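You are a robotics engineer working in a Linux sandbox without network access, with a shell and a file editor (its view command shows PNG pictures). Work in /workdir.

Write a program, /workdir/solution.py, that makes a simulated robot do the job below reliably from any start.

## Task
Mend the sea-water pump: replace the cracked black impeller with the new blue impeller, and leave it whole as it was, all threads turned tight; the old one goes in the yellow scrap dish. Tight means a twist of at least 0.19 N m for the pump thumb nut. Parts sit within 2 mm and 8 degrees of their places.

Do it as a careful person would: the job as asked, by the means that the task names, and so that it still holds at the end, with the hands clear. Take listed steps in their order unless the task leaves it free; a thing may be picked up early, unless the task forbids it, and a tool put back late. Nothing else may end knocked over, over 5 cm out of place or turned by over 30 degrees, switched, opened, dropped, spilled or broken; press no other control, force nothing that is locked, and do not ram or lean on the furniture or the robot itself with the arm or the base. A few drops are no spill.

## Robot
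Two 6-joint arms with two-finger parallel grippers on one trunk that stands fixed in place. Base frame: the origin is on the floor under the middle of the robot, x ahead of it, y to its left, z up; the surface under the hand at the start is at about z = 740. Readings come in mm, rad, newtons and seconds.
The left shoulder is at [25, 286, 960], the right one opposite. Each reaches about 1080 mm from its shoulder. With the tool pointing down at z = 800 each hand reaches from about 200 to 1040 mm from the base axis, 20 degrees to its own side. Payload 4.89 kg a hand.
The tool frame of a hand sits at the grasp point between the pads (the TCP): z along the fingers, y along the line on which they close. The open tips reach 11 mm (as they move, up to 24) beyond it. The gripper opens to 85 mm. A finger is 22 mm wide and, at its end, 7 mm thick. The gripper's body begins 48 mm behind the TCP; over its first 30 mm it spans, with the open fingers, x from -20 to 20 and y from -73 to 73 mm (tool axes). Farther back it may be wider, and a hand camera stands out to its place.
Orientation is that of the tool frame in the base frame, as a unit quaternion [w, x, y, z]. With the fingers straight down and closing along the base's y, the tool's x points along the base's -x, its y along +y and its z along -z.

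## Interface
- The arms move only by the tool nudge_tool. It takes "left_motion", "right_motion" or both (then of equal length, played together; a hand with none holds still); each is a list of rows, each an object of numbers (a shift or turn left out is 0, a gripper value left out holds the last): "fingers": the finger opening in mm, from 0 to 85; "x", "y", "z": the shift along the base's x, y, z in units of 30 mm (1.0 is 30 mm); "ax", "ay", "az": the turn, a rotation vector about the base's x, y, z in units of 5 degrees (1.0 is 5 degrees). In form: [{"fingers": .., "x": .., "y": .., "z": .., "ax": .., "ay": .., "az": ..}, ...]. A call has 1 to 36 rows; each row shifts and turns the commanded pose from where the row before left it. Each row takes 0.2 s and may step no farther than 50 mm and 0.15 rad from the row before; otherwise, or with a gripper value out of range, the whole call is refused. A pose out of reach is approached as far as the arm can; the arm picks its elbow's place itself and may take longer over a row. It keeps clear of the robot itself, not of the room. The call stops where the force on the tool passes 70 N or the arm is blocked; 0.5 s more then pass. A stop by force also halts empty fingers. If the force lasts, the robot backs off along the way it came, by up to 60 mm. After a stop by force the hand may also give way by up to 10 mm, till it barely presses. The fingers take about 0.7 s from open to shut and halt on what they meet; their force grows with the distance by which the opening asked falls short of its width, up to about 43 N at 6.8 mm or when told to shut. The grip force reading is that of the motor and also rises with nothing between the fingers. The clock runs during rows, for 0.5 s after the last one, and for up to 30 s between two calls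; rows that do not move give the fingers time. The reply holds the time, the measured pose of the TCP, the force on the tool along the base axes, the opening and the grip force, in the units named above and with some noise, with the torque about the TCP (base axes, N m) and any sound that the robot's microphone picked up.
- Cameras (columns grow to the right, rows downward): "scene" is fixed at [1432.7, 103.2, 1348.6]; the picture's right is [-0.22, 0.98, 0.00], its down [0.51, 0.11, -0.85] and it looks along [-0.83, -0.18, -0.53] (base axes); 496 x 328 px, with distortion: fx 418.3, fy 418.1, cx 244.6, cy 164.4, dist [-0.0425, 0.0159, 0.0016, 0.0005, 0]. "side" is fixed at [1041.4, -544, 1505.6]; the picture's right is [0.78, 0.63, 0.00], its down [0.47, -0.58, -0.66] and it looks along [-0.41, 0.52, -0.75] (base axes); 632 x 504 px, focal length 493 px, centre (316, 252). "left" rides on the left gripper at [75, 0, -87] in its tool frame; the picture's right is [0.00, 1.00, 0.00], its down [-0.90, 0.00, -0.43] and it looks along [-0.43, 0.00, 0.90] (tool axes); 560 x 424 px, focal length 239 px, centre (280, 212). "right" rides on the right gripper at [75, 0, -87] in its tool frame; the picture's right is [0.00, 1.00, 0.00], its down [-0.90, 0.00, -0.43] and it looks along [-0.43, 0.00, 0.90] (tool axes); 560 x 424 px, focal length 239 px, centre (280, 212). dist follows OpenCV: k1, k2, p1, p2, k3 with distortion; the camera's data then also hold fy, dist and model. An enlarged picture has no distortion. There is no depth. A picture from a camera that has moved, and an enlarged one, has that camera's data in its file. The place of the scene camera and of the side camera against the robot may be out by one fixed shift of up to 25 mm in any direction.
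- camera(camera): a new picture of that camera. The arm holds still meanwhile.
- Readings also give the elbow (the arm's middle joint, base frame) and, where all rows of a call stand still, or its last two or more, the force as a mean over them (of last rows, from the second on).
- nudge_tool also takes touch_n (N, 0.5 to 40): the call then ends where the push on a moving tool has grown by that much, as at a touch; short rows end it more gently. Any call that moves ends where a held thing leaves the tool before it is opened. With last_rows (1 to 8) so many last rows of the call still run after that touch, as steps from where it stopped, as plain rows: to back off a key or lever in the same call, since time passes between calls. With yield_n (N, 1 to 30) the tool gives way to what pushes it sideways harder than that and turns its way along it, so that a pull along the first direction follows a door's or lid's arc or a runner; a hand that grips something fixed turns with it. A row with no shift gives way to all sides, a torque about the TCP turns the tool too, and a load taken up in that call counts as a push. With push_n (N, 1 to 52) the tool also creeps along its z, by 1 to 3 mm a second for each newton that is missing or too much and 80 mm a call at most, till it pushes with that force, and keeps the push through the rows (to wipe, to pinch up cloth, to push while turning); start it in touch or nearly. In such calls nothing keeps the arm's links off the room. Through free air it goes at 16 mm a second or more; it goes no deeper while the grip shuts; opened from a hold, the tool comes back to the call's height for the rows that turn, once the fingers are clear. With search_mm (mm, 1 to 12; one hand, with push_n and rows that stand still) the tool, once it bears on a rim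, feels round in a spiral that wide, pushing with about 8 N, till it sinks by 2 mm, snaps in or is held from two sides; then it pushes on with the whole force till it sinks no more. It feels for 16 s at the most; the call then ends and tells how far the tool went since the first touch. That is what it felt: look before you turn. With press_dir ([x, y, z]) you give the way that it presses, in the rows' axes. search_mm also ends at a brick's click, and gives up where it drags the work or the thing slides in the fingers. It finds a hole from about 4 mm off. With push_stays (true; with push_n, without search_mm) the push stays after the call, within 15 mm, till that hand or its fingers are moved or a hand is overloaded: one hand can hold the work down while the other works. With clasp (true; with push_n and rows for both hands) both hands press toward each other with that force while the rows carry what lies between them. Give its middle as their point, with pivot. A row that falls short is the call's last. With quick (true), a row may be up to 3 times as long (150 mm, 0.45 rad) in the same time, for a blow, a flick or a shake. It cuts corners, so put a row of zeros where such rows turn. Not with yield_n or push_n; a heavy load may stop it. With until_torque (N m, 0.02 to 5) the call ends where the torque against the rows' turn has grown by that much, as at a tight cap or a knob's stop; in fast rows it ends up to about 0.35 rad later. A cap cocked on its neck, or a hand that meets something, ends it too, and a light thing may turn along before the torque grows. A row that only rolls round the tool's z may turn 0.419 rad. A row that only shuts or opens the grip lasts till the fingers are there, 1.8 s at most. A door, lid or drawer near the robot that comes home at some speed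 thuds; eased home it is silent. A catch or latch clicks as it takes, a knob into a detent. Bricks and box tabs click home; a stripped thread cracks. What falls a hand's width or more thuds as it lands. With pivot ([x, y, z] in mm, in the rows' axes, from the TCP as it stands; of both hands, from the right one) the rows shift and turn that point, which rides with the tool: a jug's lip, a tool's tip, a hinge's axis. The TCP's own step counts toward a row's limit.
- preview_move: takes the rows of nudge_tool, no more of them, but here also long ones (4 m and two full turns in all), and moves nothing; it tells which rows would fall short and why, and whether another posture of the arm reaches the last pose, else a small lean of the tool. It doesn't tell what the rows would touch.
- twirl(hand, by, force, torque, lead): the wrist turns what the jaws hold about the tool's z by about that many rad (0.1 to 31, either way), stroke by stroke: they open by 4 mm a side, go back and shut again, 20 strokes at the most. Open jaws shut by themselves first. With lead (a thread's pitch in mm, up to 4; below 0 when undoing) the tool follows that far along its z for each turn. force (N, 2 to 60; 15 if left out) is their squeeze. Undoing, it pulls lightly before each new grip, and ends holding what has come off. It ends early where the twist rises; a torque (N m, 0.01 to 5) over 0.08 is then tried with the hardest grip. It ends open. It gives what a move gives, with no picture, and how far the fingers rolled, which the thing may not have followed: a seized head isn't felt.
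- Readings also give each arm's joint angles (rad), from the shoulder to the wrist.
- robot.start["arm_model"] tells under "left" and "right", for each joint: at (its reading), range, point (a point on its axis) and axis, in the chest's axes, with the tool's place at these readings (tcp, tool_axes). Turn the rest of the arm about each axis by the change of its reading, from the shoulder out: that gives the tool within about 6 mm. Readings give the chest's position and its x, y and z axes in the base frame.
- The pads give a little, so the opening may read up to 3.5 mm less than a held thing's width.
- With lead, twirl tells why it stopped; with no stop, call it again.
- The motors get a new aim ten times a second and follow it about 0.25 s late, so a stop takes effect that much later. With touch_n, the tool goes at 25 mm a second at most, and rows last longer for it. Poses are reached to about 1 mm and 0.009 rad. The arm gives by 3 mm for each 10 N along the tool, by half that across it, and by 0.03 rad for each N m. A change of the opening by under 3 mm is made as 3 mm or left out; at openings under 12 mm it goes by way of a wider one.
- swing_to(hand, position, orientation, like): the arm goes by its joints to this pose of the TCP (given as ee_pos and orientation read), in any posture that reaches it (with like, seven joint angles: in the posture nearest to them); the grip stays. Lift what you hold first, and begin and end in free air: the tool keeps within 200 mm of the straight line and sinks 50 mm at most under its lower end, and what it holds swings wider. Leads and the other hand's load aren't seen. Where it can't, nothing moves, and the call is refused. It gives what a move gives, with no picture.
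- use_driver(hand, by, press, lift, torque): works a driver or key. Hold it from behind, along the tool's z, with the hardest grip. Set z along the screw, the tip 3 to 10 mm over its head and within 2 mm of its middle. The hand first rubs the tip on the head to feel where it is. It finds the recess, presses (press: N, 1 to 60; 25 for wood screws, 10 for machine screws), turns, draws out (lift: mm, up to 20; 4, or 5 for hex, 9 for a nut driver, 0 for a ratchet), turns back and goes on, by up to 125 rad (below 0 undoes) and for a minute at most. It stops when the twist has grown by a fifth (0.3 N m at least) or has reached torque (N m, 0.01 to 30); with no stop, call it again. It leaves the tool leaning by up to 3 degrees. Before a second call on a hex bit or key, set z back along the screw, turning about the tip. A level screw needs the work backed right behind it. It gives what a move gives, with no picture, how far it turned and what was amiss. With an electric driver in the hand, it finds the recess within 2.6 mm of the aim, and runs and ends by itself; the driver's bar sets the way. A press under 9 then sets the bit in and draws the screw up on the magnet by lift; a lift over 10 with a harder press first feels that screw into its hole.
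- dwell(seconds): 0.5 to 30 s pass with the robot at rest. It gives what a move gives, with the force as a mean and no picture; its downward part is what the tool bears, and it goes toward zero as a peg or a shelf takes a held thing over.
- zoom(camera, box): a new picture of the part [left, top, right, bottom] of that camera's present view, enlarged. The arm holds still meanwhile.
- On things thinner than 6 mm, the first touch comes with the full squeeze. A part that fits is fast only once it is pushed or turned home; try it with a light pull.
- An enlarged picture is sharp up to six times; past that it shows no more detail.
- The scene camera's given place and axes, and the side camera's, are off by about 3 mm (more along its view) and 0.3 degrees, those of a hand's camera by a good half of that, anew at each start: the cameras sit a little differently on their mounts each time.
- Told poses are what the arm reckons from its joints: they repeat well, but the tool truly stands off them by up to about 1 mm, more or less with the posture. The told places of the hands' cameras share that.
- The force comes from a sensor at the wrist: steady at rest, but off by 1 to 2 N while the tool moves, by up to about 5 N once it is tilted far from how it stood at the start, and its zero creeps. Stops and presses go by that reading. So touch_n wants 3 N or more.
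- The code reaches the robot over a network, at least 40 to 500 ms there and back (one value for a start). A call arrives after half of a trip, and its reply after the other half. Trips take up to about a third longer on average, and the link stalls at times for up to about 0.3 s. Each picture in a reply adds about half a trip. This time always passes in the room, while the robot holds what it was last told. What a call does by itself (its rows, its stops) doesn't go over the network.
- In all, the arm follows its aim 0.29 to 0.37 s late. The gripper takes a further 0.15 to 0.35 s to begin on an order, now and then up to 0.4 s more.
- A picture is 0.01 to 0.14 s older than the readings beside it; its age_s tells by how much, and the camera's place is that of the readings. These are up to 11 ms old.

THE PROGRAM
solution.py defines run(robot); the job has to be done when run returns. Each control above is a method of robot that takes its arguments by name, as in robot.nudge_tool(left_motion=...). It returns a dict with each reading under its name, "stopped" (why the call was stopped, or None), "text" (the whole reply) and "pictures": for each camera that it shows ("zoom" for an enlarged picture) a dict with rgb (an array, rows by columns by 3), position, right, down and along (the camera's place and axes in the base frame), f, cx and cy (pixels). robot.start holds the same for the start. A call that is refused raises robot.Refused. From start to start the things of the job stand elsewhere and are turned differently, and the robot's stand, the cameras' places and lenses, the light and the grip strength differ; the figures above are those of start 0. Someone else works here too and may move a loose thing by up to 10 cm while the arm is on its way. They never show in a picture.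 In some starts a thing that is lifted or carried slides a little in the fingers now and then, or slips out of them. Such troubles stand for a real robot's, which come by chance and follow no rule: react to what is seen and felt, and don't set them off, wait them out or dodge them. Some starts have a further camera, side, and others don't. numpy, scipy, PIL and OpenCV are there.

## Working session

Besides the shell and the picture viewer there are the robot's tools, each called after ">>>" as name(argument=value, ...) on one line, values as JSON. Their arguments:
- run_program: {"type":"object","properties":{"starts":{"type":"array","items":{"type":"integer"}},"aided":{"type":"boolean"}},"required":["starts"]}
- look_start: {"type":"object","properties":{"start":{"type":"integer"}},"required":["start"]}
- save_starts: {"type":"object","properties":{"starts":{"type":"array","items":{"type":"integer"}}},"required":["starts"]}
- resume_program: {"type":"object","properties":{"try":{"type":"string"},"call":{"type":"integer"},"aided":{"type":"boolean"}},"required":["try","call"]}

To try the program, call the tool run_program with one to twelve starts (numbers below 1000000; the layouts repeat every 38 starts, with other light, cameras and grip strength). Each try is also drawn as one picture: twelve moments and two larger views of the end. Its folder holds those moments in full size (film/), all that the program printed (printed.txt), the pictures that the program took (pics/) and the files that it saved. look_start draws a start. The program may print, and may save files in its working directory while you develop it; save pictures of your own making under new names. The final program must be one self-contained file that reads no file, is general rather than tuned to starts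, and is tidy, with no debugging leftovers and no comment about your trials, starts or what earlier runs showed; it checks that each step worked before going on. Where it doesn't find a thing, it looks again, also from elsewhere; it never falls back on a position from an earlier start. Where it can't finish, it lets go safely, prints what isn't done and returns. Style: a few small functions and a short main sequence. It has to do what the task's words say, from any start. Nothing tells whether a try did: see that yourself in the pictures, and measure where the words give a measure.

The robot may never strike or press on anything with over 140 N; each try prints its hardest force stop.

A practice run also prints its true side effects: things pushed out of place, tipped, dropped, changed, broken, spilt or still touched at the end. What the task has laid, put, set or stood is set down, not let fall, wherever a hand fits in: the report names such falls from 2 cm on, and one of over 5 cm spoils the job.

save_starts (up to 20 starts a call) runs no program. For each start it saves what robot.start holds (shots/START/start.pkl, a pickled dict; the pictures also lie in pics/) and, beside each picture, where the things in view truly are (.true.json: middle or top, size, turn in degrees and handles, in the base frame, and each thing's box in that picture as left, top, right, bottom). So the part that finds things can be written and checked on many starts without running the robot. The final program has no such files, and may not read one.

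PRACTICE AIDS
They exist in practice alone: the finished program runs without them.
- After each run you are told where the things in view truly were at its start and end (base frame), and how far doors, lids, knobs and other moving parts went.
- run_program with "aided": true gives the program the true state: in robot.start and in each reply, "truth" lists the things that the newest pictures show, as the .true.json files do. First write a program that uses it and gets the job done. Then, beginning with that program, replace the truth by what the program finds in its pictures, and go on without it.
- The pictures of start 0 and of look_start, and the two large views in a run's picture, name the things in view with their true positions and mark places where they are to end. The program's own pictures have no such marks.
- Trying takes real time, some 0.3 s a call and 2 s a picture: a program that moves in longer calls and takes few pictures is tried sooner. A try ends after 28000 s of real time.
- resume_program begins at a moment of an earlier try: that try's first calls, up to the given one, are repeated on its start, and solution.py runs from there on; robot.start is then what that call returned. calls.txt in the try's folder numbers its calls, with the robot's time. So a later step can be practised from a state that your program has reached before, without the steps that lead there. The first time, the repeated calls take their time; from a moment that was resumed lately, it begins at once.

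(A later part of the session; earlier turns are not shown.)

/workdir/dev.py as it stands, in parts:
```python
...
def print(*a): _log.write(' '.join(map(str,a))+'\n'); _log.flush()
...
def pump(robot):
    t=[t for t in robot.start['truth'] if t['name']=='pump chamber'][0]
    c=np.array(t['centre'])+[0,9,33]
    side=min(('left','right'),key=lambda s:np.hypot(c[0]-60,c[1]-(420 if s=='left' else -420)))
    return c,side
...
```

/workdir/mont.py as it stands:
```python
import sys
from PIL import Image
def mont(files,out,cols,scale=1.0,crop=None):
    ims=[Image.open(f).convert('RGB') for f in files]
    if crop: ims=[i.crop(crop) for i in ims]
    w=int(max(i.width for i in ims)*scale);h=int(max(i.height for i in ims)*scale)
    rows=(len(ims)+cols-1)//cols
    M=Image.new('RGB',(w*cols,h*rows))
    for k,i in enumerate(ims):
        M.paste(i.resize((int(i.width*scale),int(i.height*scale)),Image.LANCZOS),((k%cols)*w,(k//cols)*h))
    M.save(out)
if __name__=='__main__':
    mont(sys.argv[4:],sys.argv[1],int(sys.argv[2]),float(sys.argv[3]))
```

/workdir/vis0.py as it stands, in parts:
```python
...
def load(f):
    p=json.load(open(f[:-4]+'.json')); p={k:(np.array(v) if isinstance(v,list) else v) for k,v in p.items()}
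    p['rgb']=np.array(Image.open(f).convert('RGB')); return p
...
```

View /workdir/v/a.png

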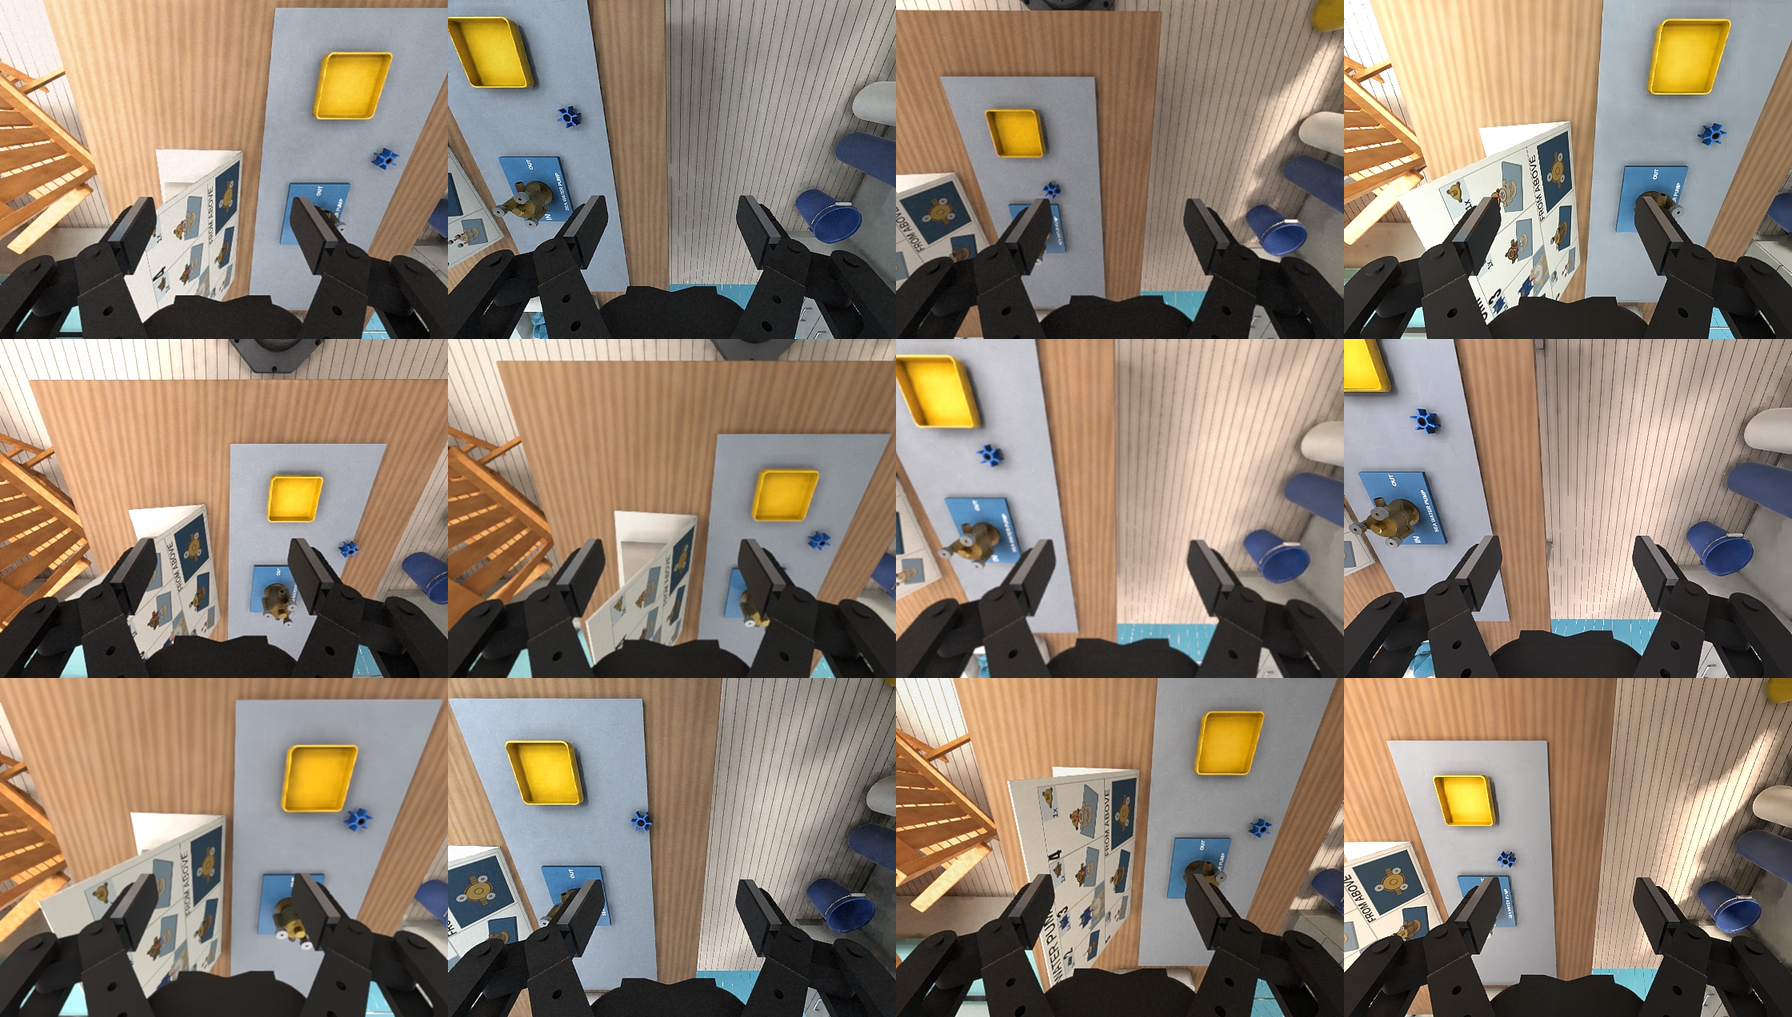

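View /workdir/v/b.png

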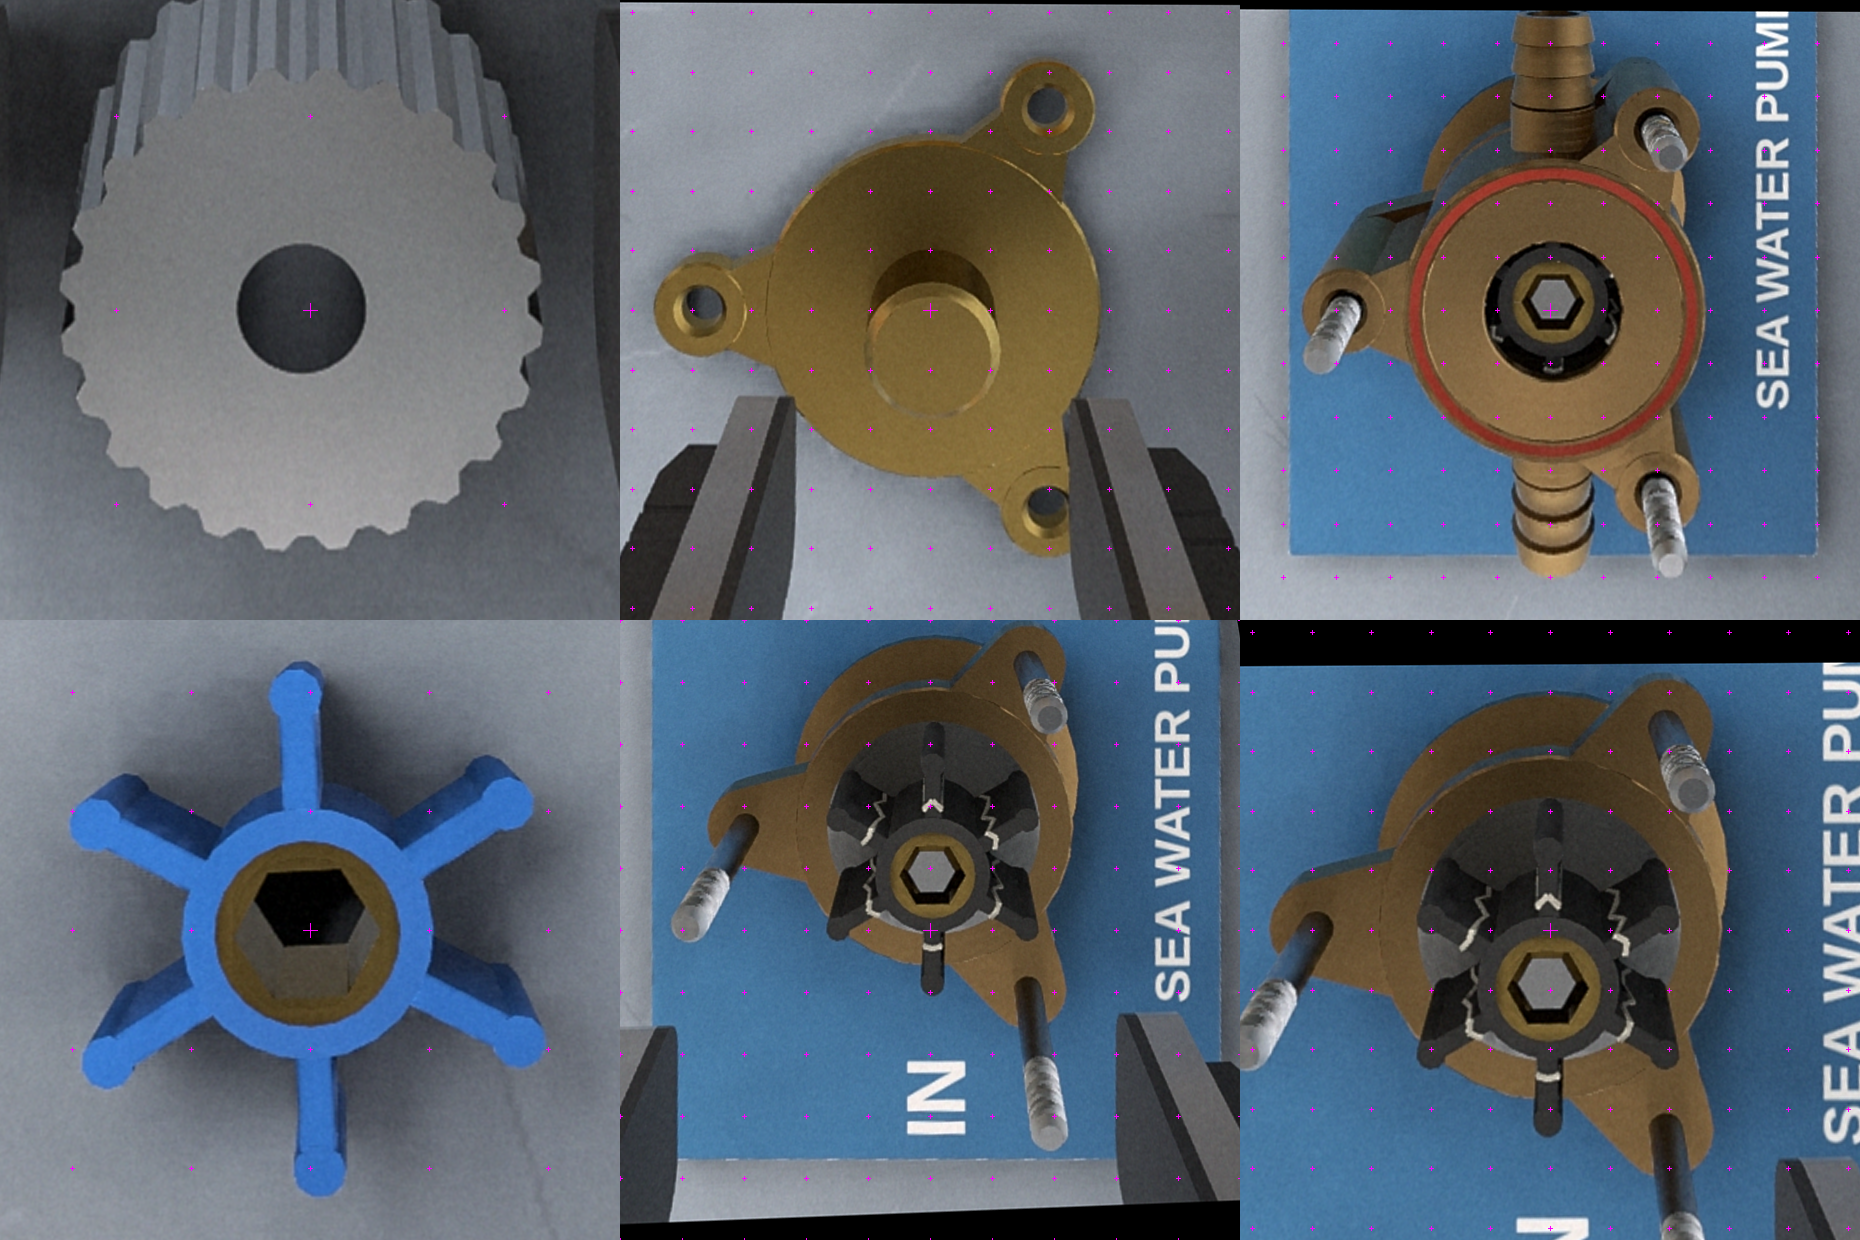

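```bash
cd /workdir && cat > g2.py <<'EOF'
import pickle,json,glob,numpy as np
seen={}
for i in range(40):
    s=pickle.load(open(f'shots/{i}/start.pkl','rb'))
    for c in ('left','right'):
        p=s['pictures'][c]
        k=(tuple(sorted(p.keys())),p['rgb'].shape,round(p['f'],1),p['cx'],p['cy']); seen.setdefault(k,[]).append(i)
    for f in glob.glob(f'shots/{i}/pics/*.true.json'):
        for t in json.load(open(f))['things']:
            seen.setdefault((t['name'],tuple(t.get('size',[]))),[]).append(i)
for k,v in seen.items(): print(k,len(v))
s=pickle.load(open('shots/0/start.pkl','rb'))
print(s.keys()); print(s['arm_model']['right']); print(json.load(open('shots/0/pics/000_scene.true.json'))['things'][:4])
print({k:v for k,v in s['pictures']['right'].items() if k!='rgb'})
EOF
python3 g2.py; grep -h -e '^fix' -B1 runs/01[12]_start0/log.txt | cut -c1-90 | head -30; ls runs/007_start0/pics | wc -l; cat runs/007_start0/pics/*zoom.json | head -30 | tr -d '\n ' | cut -c1-700
```

```text
(('age_s', 'along', 'cx', 'cy', 'down', 'f', 'position', 'rgb', 'right'), (424, 560, 3), 238.8, 280.0, 212.0) 80
('new blue impeller', (44.0, 40.0, 22.0)) 160
('pump chamber', (108.0, 76.0, 26.0)) 160
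('pump cover', (83.0, 76.0, 19.0)) 160
('pump thumb nut', (25.0, 25.0, 15.0)) 480
('yellow scrap dish inside', (104.0, 104.0)) 160
('pump leaflet', (420.0, 193.0, 265.0)) 152
('yellow scrap dish', (110.0, 110.0, 25.0)) 152
('pump pedestal', (190.0, 140.0, 88.0)) 76
('pump kit board', (840.0, 330.0, 9.0)) 40
dict_keys(['stopped', 'text', 'time_s', 'left_ee_pos', 'left_orientation', 'left_ft_force', 'left_ft_torque', 'left_width', 'left_grasp_force', 'left_joint angles', 'left_elbow', 'right_ee_pos', 'right_orientation', 'right_ft_force', 'right_ft_torque', 'right_width', 'right_grasp_force', 'right_joint angles', 'right_elbow', 'chest position', 'chest axes', 'pictures', 'arm_model'])
{'at': [-0.06667, 0.0082, 0.0, 1.78285, 1.79141, 1.57132, -0.06737], 'range': [[-2.96706, 2.96706], [-1.65806, 1.95477], [0.0, 0.0], [0.03491, 2.86234], [-1.15192, 4.76475], [-2.96706, 2.96706], [-3.05433, 3.05433]], 'point': [[60.0, -420.0, 0.0], [69.2, -282.3, 0.0], [69.2, -282.3, 0.0], [63.9, -413.2, 425.0], [445.6, -438.7, 339.4], [454.1, -312.0, 339.4], [553.9, -318.7, 239.4]], 'axis': [[0.0, 0.0, 1.0], [0.0666, 0.9978, 0.0], [0.0, 0.0, 0.0], [0.0666, 0.9978, 0.0], [-0.0666, -0.9978, 0.0], [-0.9978, 0.0666, -0.0005], [0.0004, -0.0005, -1.0]], 'slides': [False, False, False, False, False, False, False], 'tcp': [553.9, -318.8, 97.4], 'tool_axes': [[-1.0, -0.0007, -0.0004], [-0.0007, 1.0, -0.0005], [0.0004, -0.0005, -1.0]]}
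[{'name': 'new blue impeller', 'centre': [637.0, 30.0, 760.0], 'size': [44.0, 40.0, 22.0], 'yaw': 3.0, 'tilt': 0, 'foot_top_z': [749.0, 771.0], 'box': [283, 193, 300, 212]}, {'name': 'pump chamber', 'centre': [795.0, -104.0, 808.0], 'size': [108.0, 76.0, 26.0], 'yaw': 180.0, 'tilt': 0, 'foot_top_z': [795.0, 821.0], 'box': [200, 202, 240, 241]}, {'name': 'pump cover', 'centre': [795.0, -104.0, 830.0], 'size': [83.0, 76.0, 19.0], 'yaw': 180.0, 'tilt': 0, 'foot_top_z': [821.0, 840.0], 'box': [200, 205, 240, 230]}, {'name': 'pump thumb nut', 'centre': [795.0, -134.0, 833.0], 'size': [25.0, 25.0, 15.0], 'yaw': 180.0, 'tilt': 0, 'foot_top_z': [826.0, 841.0], 'box': [197, 202, 210, 212]}]
{'position': array([ 479.6, -318.7, 1144.5]), 'right': array([-1.4e-03,  1.0e+00, -6.0e-04]), 'down': array([0.9027, 0.0015, 0.4303]), 'along': array([ 0.4303, -0.    , -0.9027]), 'f': 238.8, 'cx': 280.0, 'cy': 212.0, 'age_s': 0.115}
54
{"position":[796.0,-169.4,978.3],"right":[-1.0,0.0028,0.0011],"down":[0.0029,0.9029,0.4299],"along":[0.0003,0.4299,-0.9029],"f":551.3,"cx":279.2,"cy":183.8,"age_s":0.102}{"position":[796.1,-19.3,978.1],"right":[1.0,0.0016,-0.0005],"down":[0.0016,-0.9019,0.4318],"along":[0.0003,-0.4318,-0.9019],"f":553.2,"cx":281.0,"cy":180.5,"age_s":0.104}{"position":[720.7,-94.6,978.3],"right":[-0.0031,1.0,-0.0],"down":[0.9018,0.0028,0.4321],"along":[0.4321,0.0013,-0.9018],"f":551.8,"cx":282.4,"cy":182.6,"age_s":0.111}{"position":[837.6,-79.2,950.2],"right":[-0.0571,-0.9983,0.0034],"down":[-0.901,0.053,0.4305],"along":[-0.43,0.0215,-0.9025],"f":1195.2,"cx":276.5,"cy":-23.0,"age_s":0.12}{"position":[762.8,-1
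```

```bash
cd /workdir && for r in 007_start0 008_start0 009_start0 011_start0 012_start0; do echo $r $(ls runs/$r/pics/*.png | xargs -n1 basename | tr '\n' ' '); done; python3 mont.py v/a.png 8 0.42 $(ls runs/007_start0/pics/*zoom.png runs/008_start0/pics/*zoom.png runs/012_start0/pics/*zoom.png)
```

```text
007_start0 000_left.png 000_right.png 000_scene.png 000_side.png 002_right.png 006_zoom.png 009_zoom.png 013_zoom.png 035_zoom.png 038_zoom.png 048_zoom.png 051_zoom.png 072_zoom.png 075_zoom.png 084_zoom.png 086_zoom.png 104_zoom.png 107_zoom.png 116_zoom.png 118_zoom.png 121_zoom.png 124_zoom.png 127_zoom.png 135_zoom.png 139_zoom.png 141_zoom.png 144_zoom.png
008_start0 145_zoom.png 148_zoom.png 150_zoom.png 153_zoom.png 158_zoom.png 165_zoom.png 169_zoom.png 171_zoom.png 174_zoom.png 177_zoom.png 183_zoom.png 190_right.png 192_zoom.png 194_zoom.png 198_zoom.png 200_zoom.png
009_start0 146_zoom.png 167_zoom.png 169_zoom.png 173_zoom.png 178_zoom.png 186_right.png 193_zoom.png 199_zoom.png 212_zoom.png 216_zoom.png
011_start0 190_zoom.png 194_zoom.png 201_zoom.png 204_zoom.png 215_zoom.png 220_zoom.png 227_zoom.png 230_zoom.png 240_zoom.png 245_zoom.png 251_zoom.png 254_zoom.png 265_zoom.png 269_zoom.png 275_zoom.png 279_zoom.png
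012_start0 218_zoom.png 227_zoom.png 241_zoom.png 249_zoom.png 260_zoom.png 268_zoom.png 276_zoom.png 278_zoom.png 281_zoom.png 283_zoom.png 285_zoom.png 288_zoom.png 290_zoom.png
```

View /workdir/v/a.png

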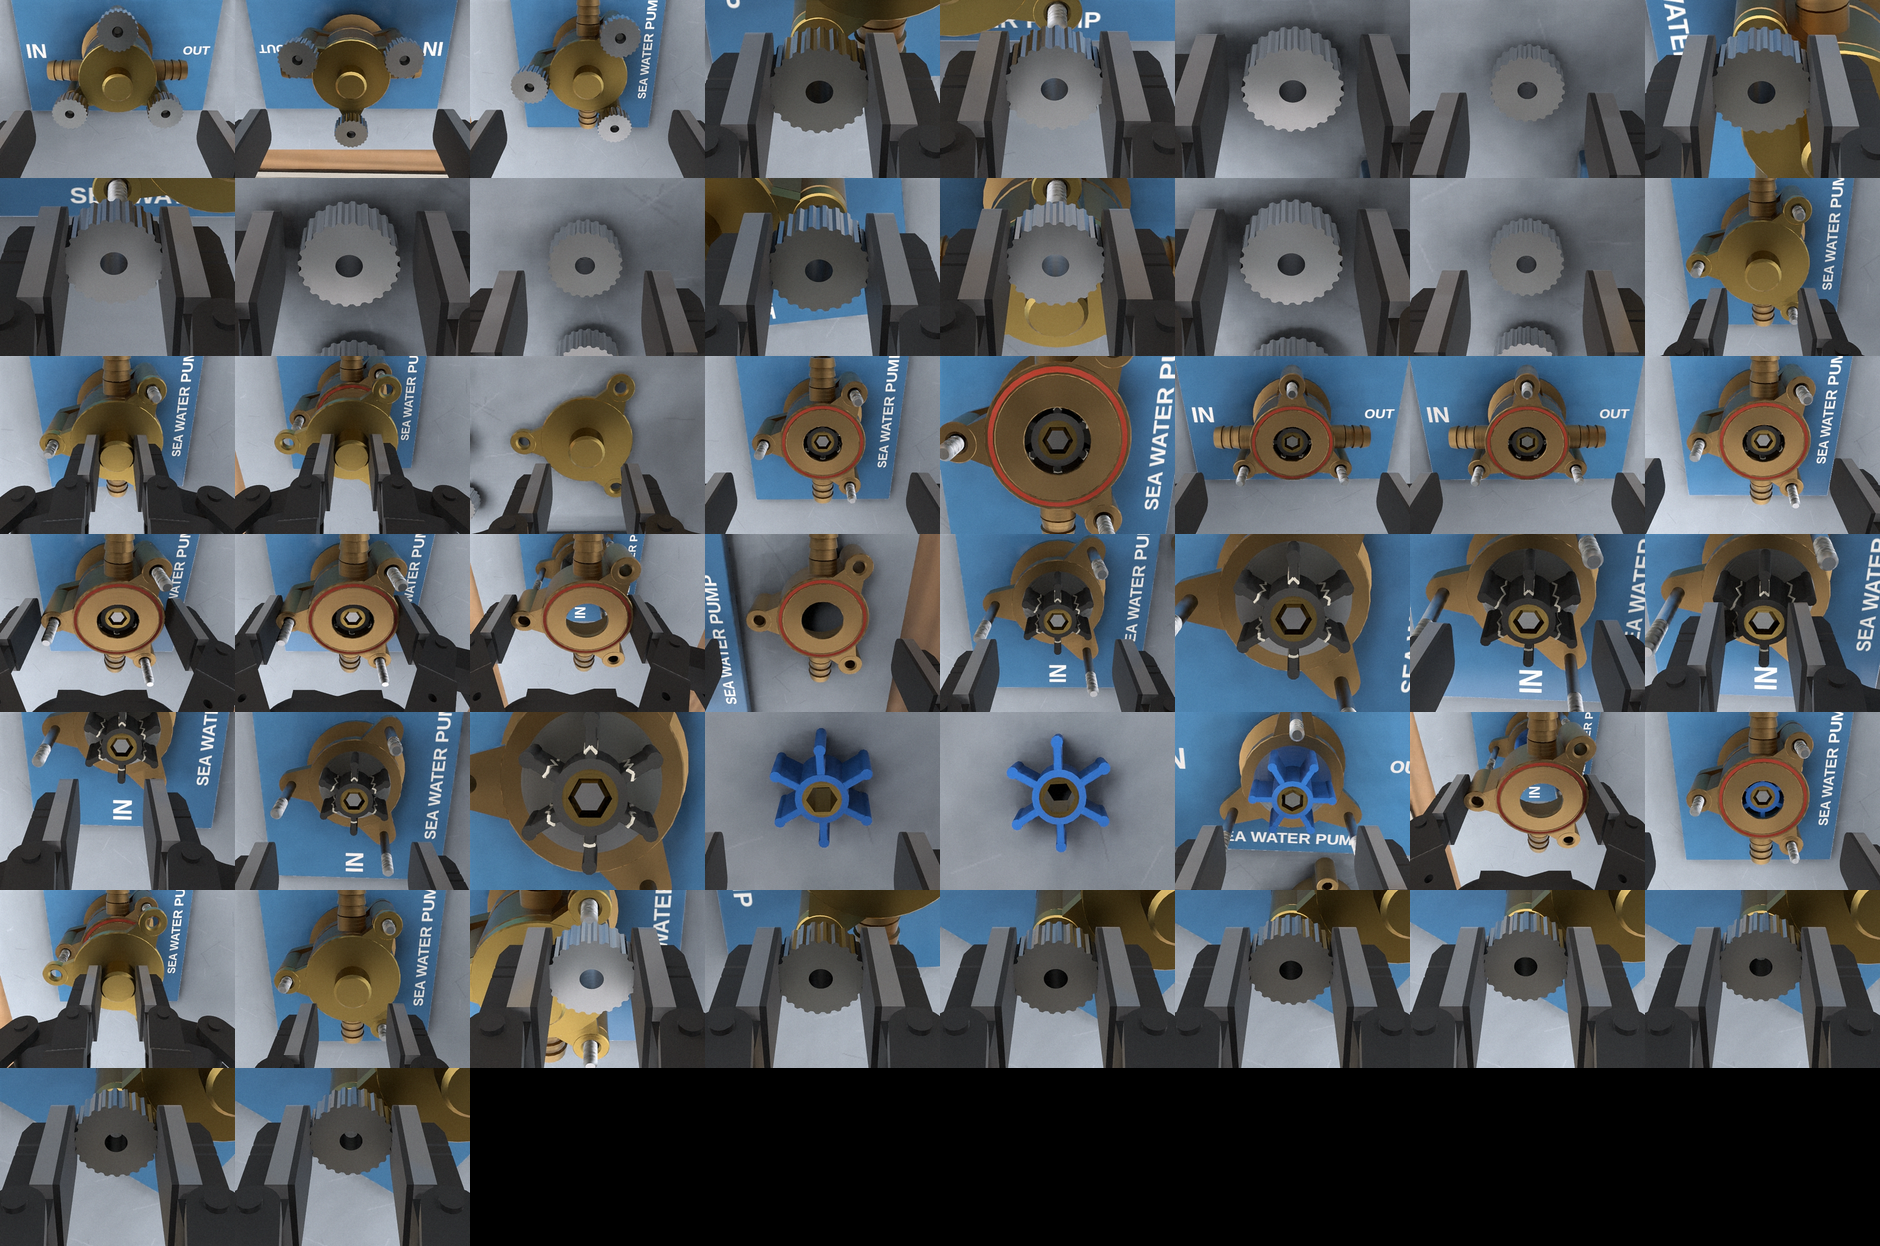

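```bash
mkdir -p /workdir/src && cd /workdir && cat > src/1_parts.py <<'EOF'
"""Replace the impeller of the sea-water pump.

One arm takes off the thumb nuts, the cover and the chamber, swaps the impeller
and builds the pump up again. Things are found by fitting their outlines to the
pictures of that arm's hand camera. Lengths are in mm and angles in degrees,
unless said otherwise; a pose is a 4 x 4 matrix in the base frame.
"""
from dataclasses import dataclass

import cv2
import numpy as np
from scipy.optimize import least_squares
from scipy.spatial.transform import Rotation


class Trouble(Exception):
    """A step did not work."""


# ---------------------------------------------------------------- geometry

def pose(x=0.0, y=0.0, z=0.0, yaw=0.0):
    return moved([x, y, z, 0, 0, yaw])


def moved(step):
    """The pose for a shift and a rotation vector."""
    out = np.eye(4)
    out[:3, :3] = Rotation.from_rotvec(step[3:], degrees=True).as_matrix()
    out[:3, 3] = step[:3]
    return out


def place(frame, points):
    return np.asarray(points) @ frame[:3, :3].T + frame[:3, 3]


def yaw_of(frame):
    return np.degrees(np.arctan2(frame[1, 0], frame[0, 0]))


def tilt_of(frame):
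    return np.degrees(np.arccos(min(1.0, frame[2, 2])))


def wrap(angle, period=360.0):
    return (angle + period / 2) % period - period / 2


def apart(a, b):
    """The level distance between two poses."""
    return np.linalg.norm(a[:2, 3] - b[:2, 3])


# ---------------------------------------------------------------- the parts
# An outline is an array of level edge points: x, y, z and the normal's x, y.

def arc(radius, z, x=0.0, span=(0, 360), step=0.8):
    count = max(2, int(np.radians(span[1] - span[0]) * radius / step))
    a = np.radians(span[0] + (np.arange(count) + 0.5) * (span[1] - span[0]) / count)
    return np.c_[x + radius * np.cos(a), radius * np.sin(a), np.full(count, z), np.cos(a), np.sin(a)]


def line(start, end, z, step=0.8):
    run = np.subtract(end, start, dtype=float)
    count = max(1, round(np.linalg.norm(run) / step))
    points = start + (np.arange(count)[:, None] + 0.5) / count * run
    normal = np.array([run[1], -run[0]]) / np.linalg.norm(run)
    return np.c_[points, np.full(count, z), np.tile(normal, (count, 1))]


def around(copies, *edges, first=0.0):
    """The edges, repeated evenly round the z axis."""
    edges = np.vstack(edges)
    turns = [pose(yaw=first + 360 * k / copies) for k in range(copies)]
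    return np.vstack([np.c_[place(t, edges[:, :3]), edges[:, 3:] @ t[:2, :2].T] for t in turns])


@dataclass(eq=False)
class Part:
    name: str
    outline: np.ndarray      # from the middle of its foot
    face: float              # height of the face that shows most of the outline
    period: float            # the turn after which it looks the same
    radius: float


NUT = Part("thumb nut", np.vstack([
    arc(3.3, 15, step=0.3),
    around(24, line((11.7, 0), (12.4, 1.05), 15, 0.6), line((12.4, -1.05), (11.7, 0), 15, 0.6),
           arc(12.45, 15, span=(5.5, 9.5)))]), 15, 15, 13)
COVER = Part("cover", np.vstack([
    arc(9.5, 19), arc(10.7, 17.8, span=(0, 360)),
    around(3, arc(7.75, 4.5, 39, (-100, 100)), arc(4.75, 5, 39), arc(3.5, 3.8, 39),
           arc(28, 4.5, span=(22, 98)), first=30)]), 5, 120, 47)
CHAMBER = Part("chamber", np.vstack([
    arc(24.5, 26, step=1.5), arc(26.5, 26, step=1.5), arc(13, 26, step=1.5),
    around(3, arc(7.75, 26, 39, (-100, 100), 0.5), arc(3.5, 25.5, 39, step=0.5), first=30)]), 26, 120, 55)
IMPELLER = Part("impeller", np.vstack([
    arc(7.7, 22),
    around(6, arc(10.5, 22, span=(11, 49)), arc(2.2, 22, 19.8, (-120, 120), 0.6),
           line((11, -1.5), (17.5, -1.5), 22), line((17.5, 1.5), (11, 1.5), 22))]), 22, 60, 22)
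PLATE = Part("pump", around(2, line((95, -68), (95, 68), 12, 3), line((93, 70), (-93, 70), 12, 3)), 12, 180, 120)
DISH = Part("scrap dish", around(4, line((55, -45), (55, 45), 25, 2), line((52, -45), (52, 45), 25, 2)), 25, 90, 75)

EOF
cat > src/2_vision.py <<'EOF'

# ---------------------------------------------------------------- vision

class View:
    """A picture of a hand camera, with the camera's corrected pose."""

    def __init__(self, picture, mount):
        self.rgb = picture["rgb"].astype(np.float32)
        self.f = picture["f"]
        self.centre = np.array([picture["cx"], picture["cy"]]) - 0.5
        self.told = np.eye(4)
        self.told[:3] = np.column_stack([picture[k] for k in ("right", "down", "along", "position")])
        self.camera = self.told @ mount
        self.slopes, self.grain = slopes(self.rgb)

    def project(self, points, camera=None):
        camera = self.camera if camera is None else camera
        seen = (points - camera[:3, 3]) @ camera[:3, :3]
        return self.centre + self.f * seen[..., :2] / np.maximum(seen[..., 2:], 1)

    def top_view(self, centre, z, half, pixel):
        """The level square round centre as seen from above (rows: y, columns: x), and its points."""
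        steps = np.arange(-half, half + pixel / 2, pixel)
        points = np.stack(np.broadcast_arrays(centre[0] + steps, centre[1] + steps[:, None], z), -1)
        shrink = pixel * self.f / np.linalg.norm(self.camera[:3, 3] - [*centre[:2], z])
        smooth = cv2.GaussianBlur(self.rgb, (0, 0), 0.4 * shrink) if shrink > 1 else self.rgb
        return sample(smooth, self.project(points), np.nan), points


def sample(image, pixels, outside=0.0):
    return cv2.remap(image, pixels.astype(np.float32), None, cv2.INTER_LINEAR, borderValue=(outside,) * 4)


def slopes(rgb):
    """The colour gradients along columns and rows, and the size of those that are only grain."""
    smooth = cv2.GaussianBlur(np.sqrt(rgb + 10), (0, 0), 1.0)
    gx, gy = (cv2.Sobel(smooth, cv2.CV_32F, dx, 1 - dx, scale=1 / 8) for dx in (1, 0))
    grain = np.nanpercentile(np.sqrt((gx ** 2 + gy ** 2).sum(-1)), 30)
    return (np.nan_to_num(gx), np.nan_to_num(gy)), max(grain, 0.01)


def candidates(view, part, z, centre, radius, count):
    """The poses, with the foot at z and within radius of centre, where the part's face matches best."""
    pixel = min(max(part.radius / 50, radius / 200, 0.5), 1.5)
    face = part.outline[abs(part.outline[:, 2] - part.face) < 1.5]
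    half = int(np.abs(face[:, :2]).max() * 1.42 / pixel) + 2
    top, points = view.top_view(centre, z + part.face, radius + half * pixel, pixel)
    if np.isnan(top).mean() > 0.98:
        return []
    (gx, gy), grain = slopes(top)
    power = (gx ** 2 + gy ** 2).sum(-1) + (4 * grain) ** 2
    field = np.dstack([(gx ** 2 - gy ** 2).sum(-1) / power, 2 * (gx * gy).sum(-1) / power])
    yaws = np.arange(0, part.period, np.degrees(2 * pixel / part.radius))
    scores = []
    for yaw in yaws:
        edges = around(1, face, first=yaw)
        columns, rows = np.round(edges[:, :2] / pixel).astype(int).T + half
        stencil = np.zeros((2 * half + 1, 2 * half + 1, 2), np.float32)
        nx, ny = edges[:, 3:].T
        np.add.at(stencil, (rows, columns), np.c_[nx ** 2 - ny ** 2, 2 * nx * ny])
        scores.append(cv2.matchTemplate(field, stencil, cv2.TM_CCORR))
    best, turn = np.max(scores, 0), yaws[np.argmax(scores, 0)]
    points = points[half:-half, half:-half]
    found = []
    for _ in range(count):
        peak = np.unravel_index(best.argmax(), best.shape)
        found.append(pose(*points[peak][:2], z, turn[peak]))
        best[np.linalg.norm(points - points[peak], axis=-1) < 3 * pixel + 1] = -np.inf
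    return found


def edges_near(view, part, at, reach):
    """For each outline point: its normal in the picture, the nearest edge along it, and that edge's weight."""
    points = part.outline[:, :3]
    pixels = view.project(place(at, points))
    along = view.project(place(at, points + part.outline[:, [4, 3, 2]] * [-0.1, 0.1, 0])) - pixels
    along /= np.linalg.norm(along, axis=1, keepdims=True)
    normal = along[:, ::-1] * [1, -1]
    steps = np.arange(-np.ceil(2 * reach) - 1, np.ceil(2 * reach) + 2) / 2
    gx, gy = (sample(g, pixels[:, None] + steps[:, None] * normal[:, None]) for g in view.slopes)
    across, lengthwise = (np.linalg.norm(gx * d[:, :1, None] + gy * d[:, 1:, None], axis=-1) for d in (normal, along))
    before, here, after = across[:, :-2], across[:, 1:-1], across[:, 2:]
    clear = np.maximum(here - 1.5 * lengthwise[:, 1:-1], 0) * (here >= before) * (here > after)
    weight = clear ** 2 / (clear ** 2 + (2.5 * view.grain) ** 2)
    peak = np.arange(len(points)), (weight * clear ** 0.3 * np.exp(-(steps[1:-1] / reach) ** 2)).argmax(1)
    shift = (before - after)[peak] / np.minimum((before - 2 * here + after)[peak], -1e-9) / 4
    return normal, pixels + (steps[1:-1][peak[1]] + np.clip(shift, -0.3, 0.3))[:, None] * normal, weight[peak]


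def fit(view, part, guess, spread):
    """Move the guess till the outline lies on the picture's edges; gives the pose and the share that does.

    spread tells how far the guess may be off in each of its shifts and turns; 0 holds one fixed.
    """
    spread = np.array(spread, float)
    free, step = spread > 0, np.zeros(6)
    per_mm = view.f / np.linalg.norm(guess[:3, 3] - view.camera[:3, 3])
    for reach in (1.5, 1.0, 0.6, 0.4, 0.4):
        reach = max(reach * per_mm, 1 + reach)
        normal, edge, weight = edges_near(view, part, guess @ moved(step), reach)

        def misses(values):
            step[free] = values
            miss = ((view.project(place(guess @ moved(step), part.outline[:, :3])) - edge) * normal).sum(1)
            return np.r_[miss * weight / (0.3 * reach), values / spread[free]]

        step[free] = least_squares(misses, step[free], loss="cauchy", max_nfev=8).x
    at = guess @ moved(step)
    _, edge, weight = edges_near(view, part, at, reach)
    miss = np.linalg.norm(edge - view.project(place(at, part.outline[:, :3])), axis=1)
    return at, float(np.mean(weight * (miss < 0.6 * reach)))


LEVEL = (3, 3, 0, 0, 0, 5)
UPRIGHT = (3, 3, 3, 0, 0, 5)
LOOSE = (3, 3, 3, 2, 2, 5)


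def match(view, part, z, centre, radius, spread=LEVEL):
    """The best fit of the part within radius of centre, and the share of its outline that shows there."""
    fits = [fit(view, part, guess, spread) for guess in candidates(view, part, z, centre, radius, 3)]
    return max(fits, key=lambda found: found[1], default=(pose(*centre[:2], z), 0.0))

EOF
cat > vt.py <<'EOF'
import sys,json,glob,time,numpy as np
from PIL import Image
exec(open('/workdir/src/1_parts.py').read()+open('/workdir/src/2_vision.py').read())
np.set_printoptions(precision=2,suppress=True,linewidth=200)
def load(f):
    p=json.load(open(f[:-4]+'.json')); p={k:(np.array(v) if isinstance(v,list) else v) for k,v in p.items()}
    p['rgb']=np.array(Image.open(f).convert('RGB')); return p
def m0():
    d=np.load('/workdir/d0.npy'); return moved(np.r_[d[:3],np.degrees(d[3:])])
def desc(at): return f"{at[:3,3]} yaw {yaw_of(at):.2f} rot {Rotation.from_matrix(at[:3,:3]@pose(yaw=-yaw_of(at))[:3,:3]).as_rotvec(degrees=True)[:2]}"
def overlay(view,part,at,size=620,pad=1.15):
    px=view.project(place(at,part.outline[:,:3])); c=(px.max(0)+px.min(0))/2; h=(px.max(0)-px.min(0)).max()/2*pad; k=size/(2*h)
    M=np.array([[k,0,size/2-k*c[0]],[0,k,size/2-k*c[1]]]); im=cv2.warpAffine(view.rgb,M,(size,size),flags=cv2.INTER_CUBIC).clip(0,255).astype(np.uint8)
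    per=view.f/np.linalg.norm(at[:3,3]-view.camera[:3,3]); reach=max(.4*per,1.4)
    _,e,w=edges_near(view,part,at,reach); ok=w*(np.linalg.norm(e-px,axis=1)<.6*reach)
    for q,o in zip(px@M[:,:2].T+M[:,2],ok): cv2.circle(im,(int(round(q[0]*16)),int(round(q[1]*16))),18,(0,255,0) if o>.5 else (255,0,255),-1,cv2.LINE_AA,4)
    return im
def sheet(ims,cols,out='/workdir/v/a.png'):
    ims=list(ims)
    while len(ims)%cols: ims.append(np.zeros_like(ims[0]))
    Image.fromarray(np.vstack([np.hstack(ims[i:i+cols]) for i in range(0,len(ims),cols)])).save(out)
def V(run,n,mount=None): return View(load(glob.glob(f'/workdir/runs/{run}/pics/{n:03d}_*.png')[0]),m0() if mount is None else mount)
EOF
cat > g3.py <<'EOF'
from vt import *
ims=[]
for run,n,part,z,c,sp in [('007_start0',51,NUT,749,(665,-185),UPRIGHT),('007_start0',38,NUT,850,(795,-134),LOOSE),('007_start0',135,COVER,749,(625,-100),UPRIGHT),('007_start0',127,COVER,857,(795,-95),LOOSE),
  ('007_start0',139,CHAMBER,795,(795,-95),UPRIGHT),('008_start0',165,CHAMBER,850,(795,-95),LOOSE),('008_start0',200,IMPELLER,749,(637,30),UPRIGHT),('008_start0',171,IMPELLER,795,(795,-95),UPRIGHT),('007_start0',2,PLATE,749,(795,-95),UPRIGHT)]:
    try: v=V(run,n)
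    except IndexError: print('none',run,n); continue
    t=time.time(); at,q=match(v,part,z,c,20,sp); print(run,n,part.name,desc(at),round(q,2),'cam',v.camera[:3,3],round(time.time()-t,2),round(v.grain,3))
    ims.append(overlay(v,part,at))
sheet(ims,3)
EOF
python3 g3.py
```

```text
007_start0 51 thumb nut [ 667.3  -184.32  748.24] yaw 4.20 rot [0. 0.] 0.74 cam [ 592.35 -184.18  892.25] 0.09 0.046
007_start0 38 thumb nut [ 795. -134.  850.] yaw 0.00 rot [0. 0.] 0.0 cam [ 762.67 -148.55  964.45] 0.0 0.053
007_start0 135 cover [624.7  -99.59 749.81] yaw 0.09 rot [0. 0.] 0.44 cam [552.35 -99.58 902.15] 0.22 0.051
007_start0 127 cover [793.29 -96.03 856.24] yaw 0.60 rot [-0.98  0.14] 0.19 cam [721.95 -94.98 968.25] 0.23 0.057
007_start0 139 chamber [794.82 -94.44 795.99] yaw -0.07 rot [0. 0.] 0.49 cam [721.75 -94.88 966.35] 0.19 0.054
008_start0 165 chamber [795. -95. 850.] yaw 0.00 rot [0. 0.] 0.0 cam [692.05  25.81 904.65] 0.0 0.06
008_start0 200 impeller [637.11  30.47 749.63] yaw 2.93 rot [0. 0.] 0.97 cam [608.95  33.54 917.35] 0.13 0.043
008_start0 171 impeller [795.08 -94.53 795.74] yaw 59.97 rot [0. 0.] 0.81 cam [751.85 -94.59 956.45] 0.13 0.056
007_start0 2 pump [797.25 -93.96 746.42] yaw -179.98 rot [0. 0.] 0.83 cam [ 662.75  -94.38 1096.95] 0.38 0.067
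```

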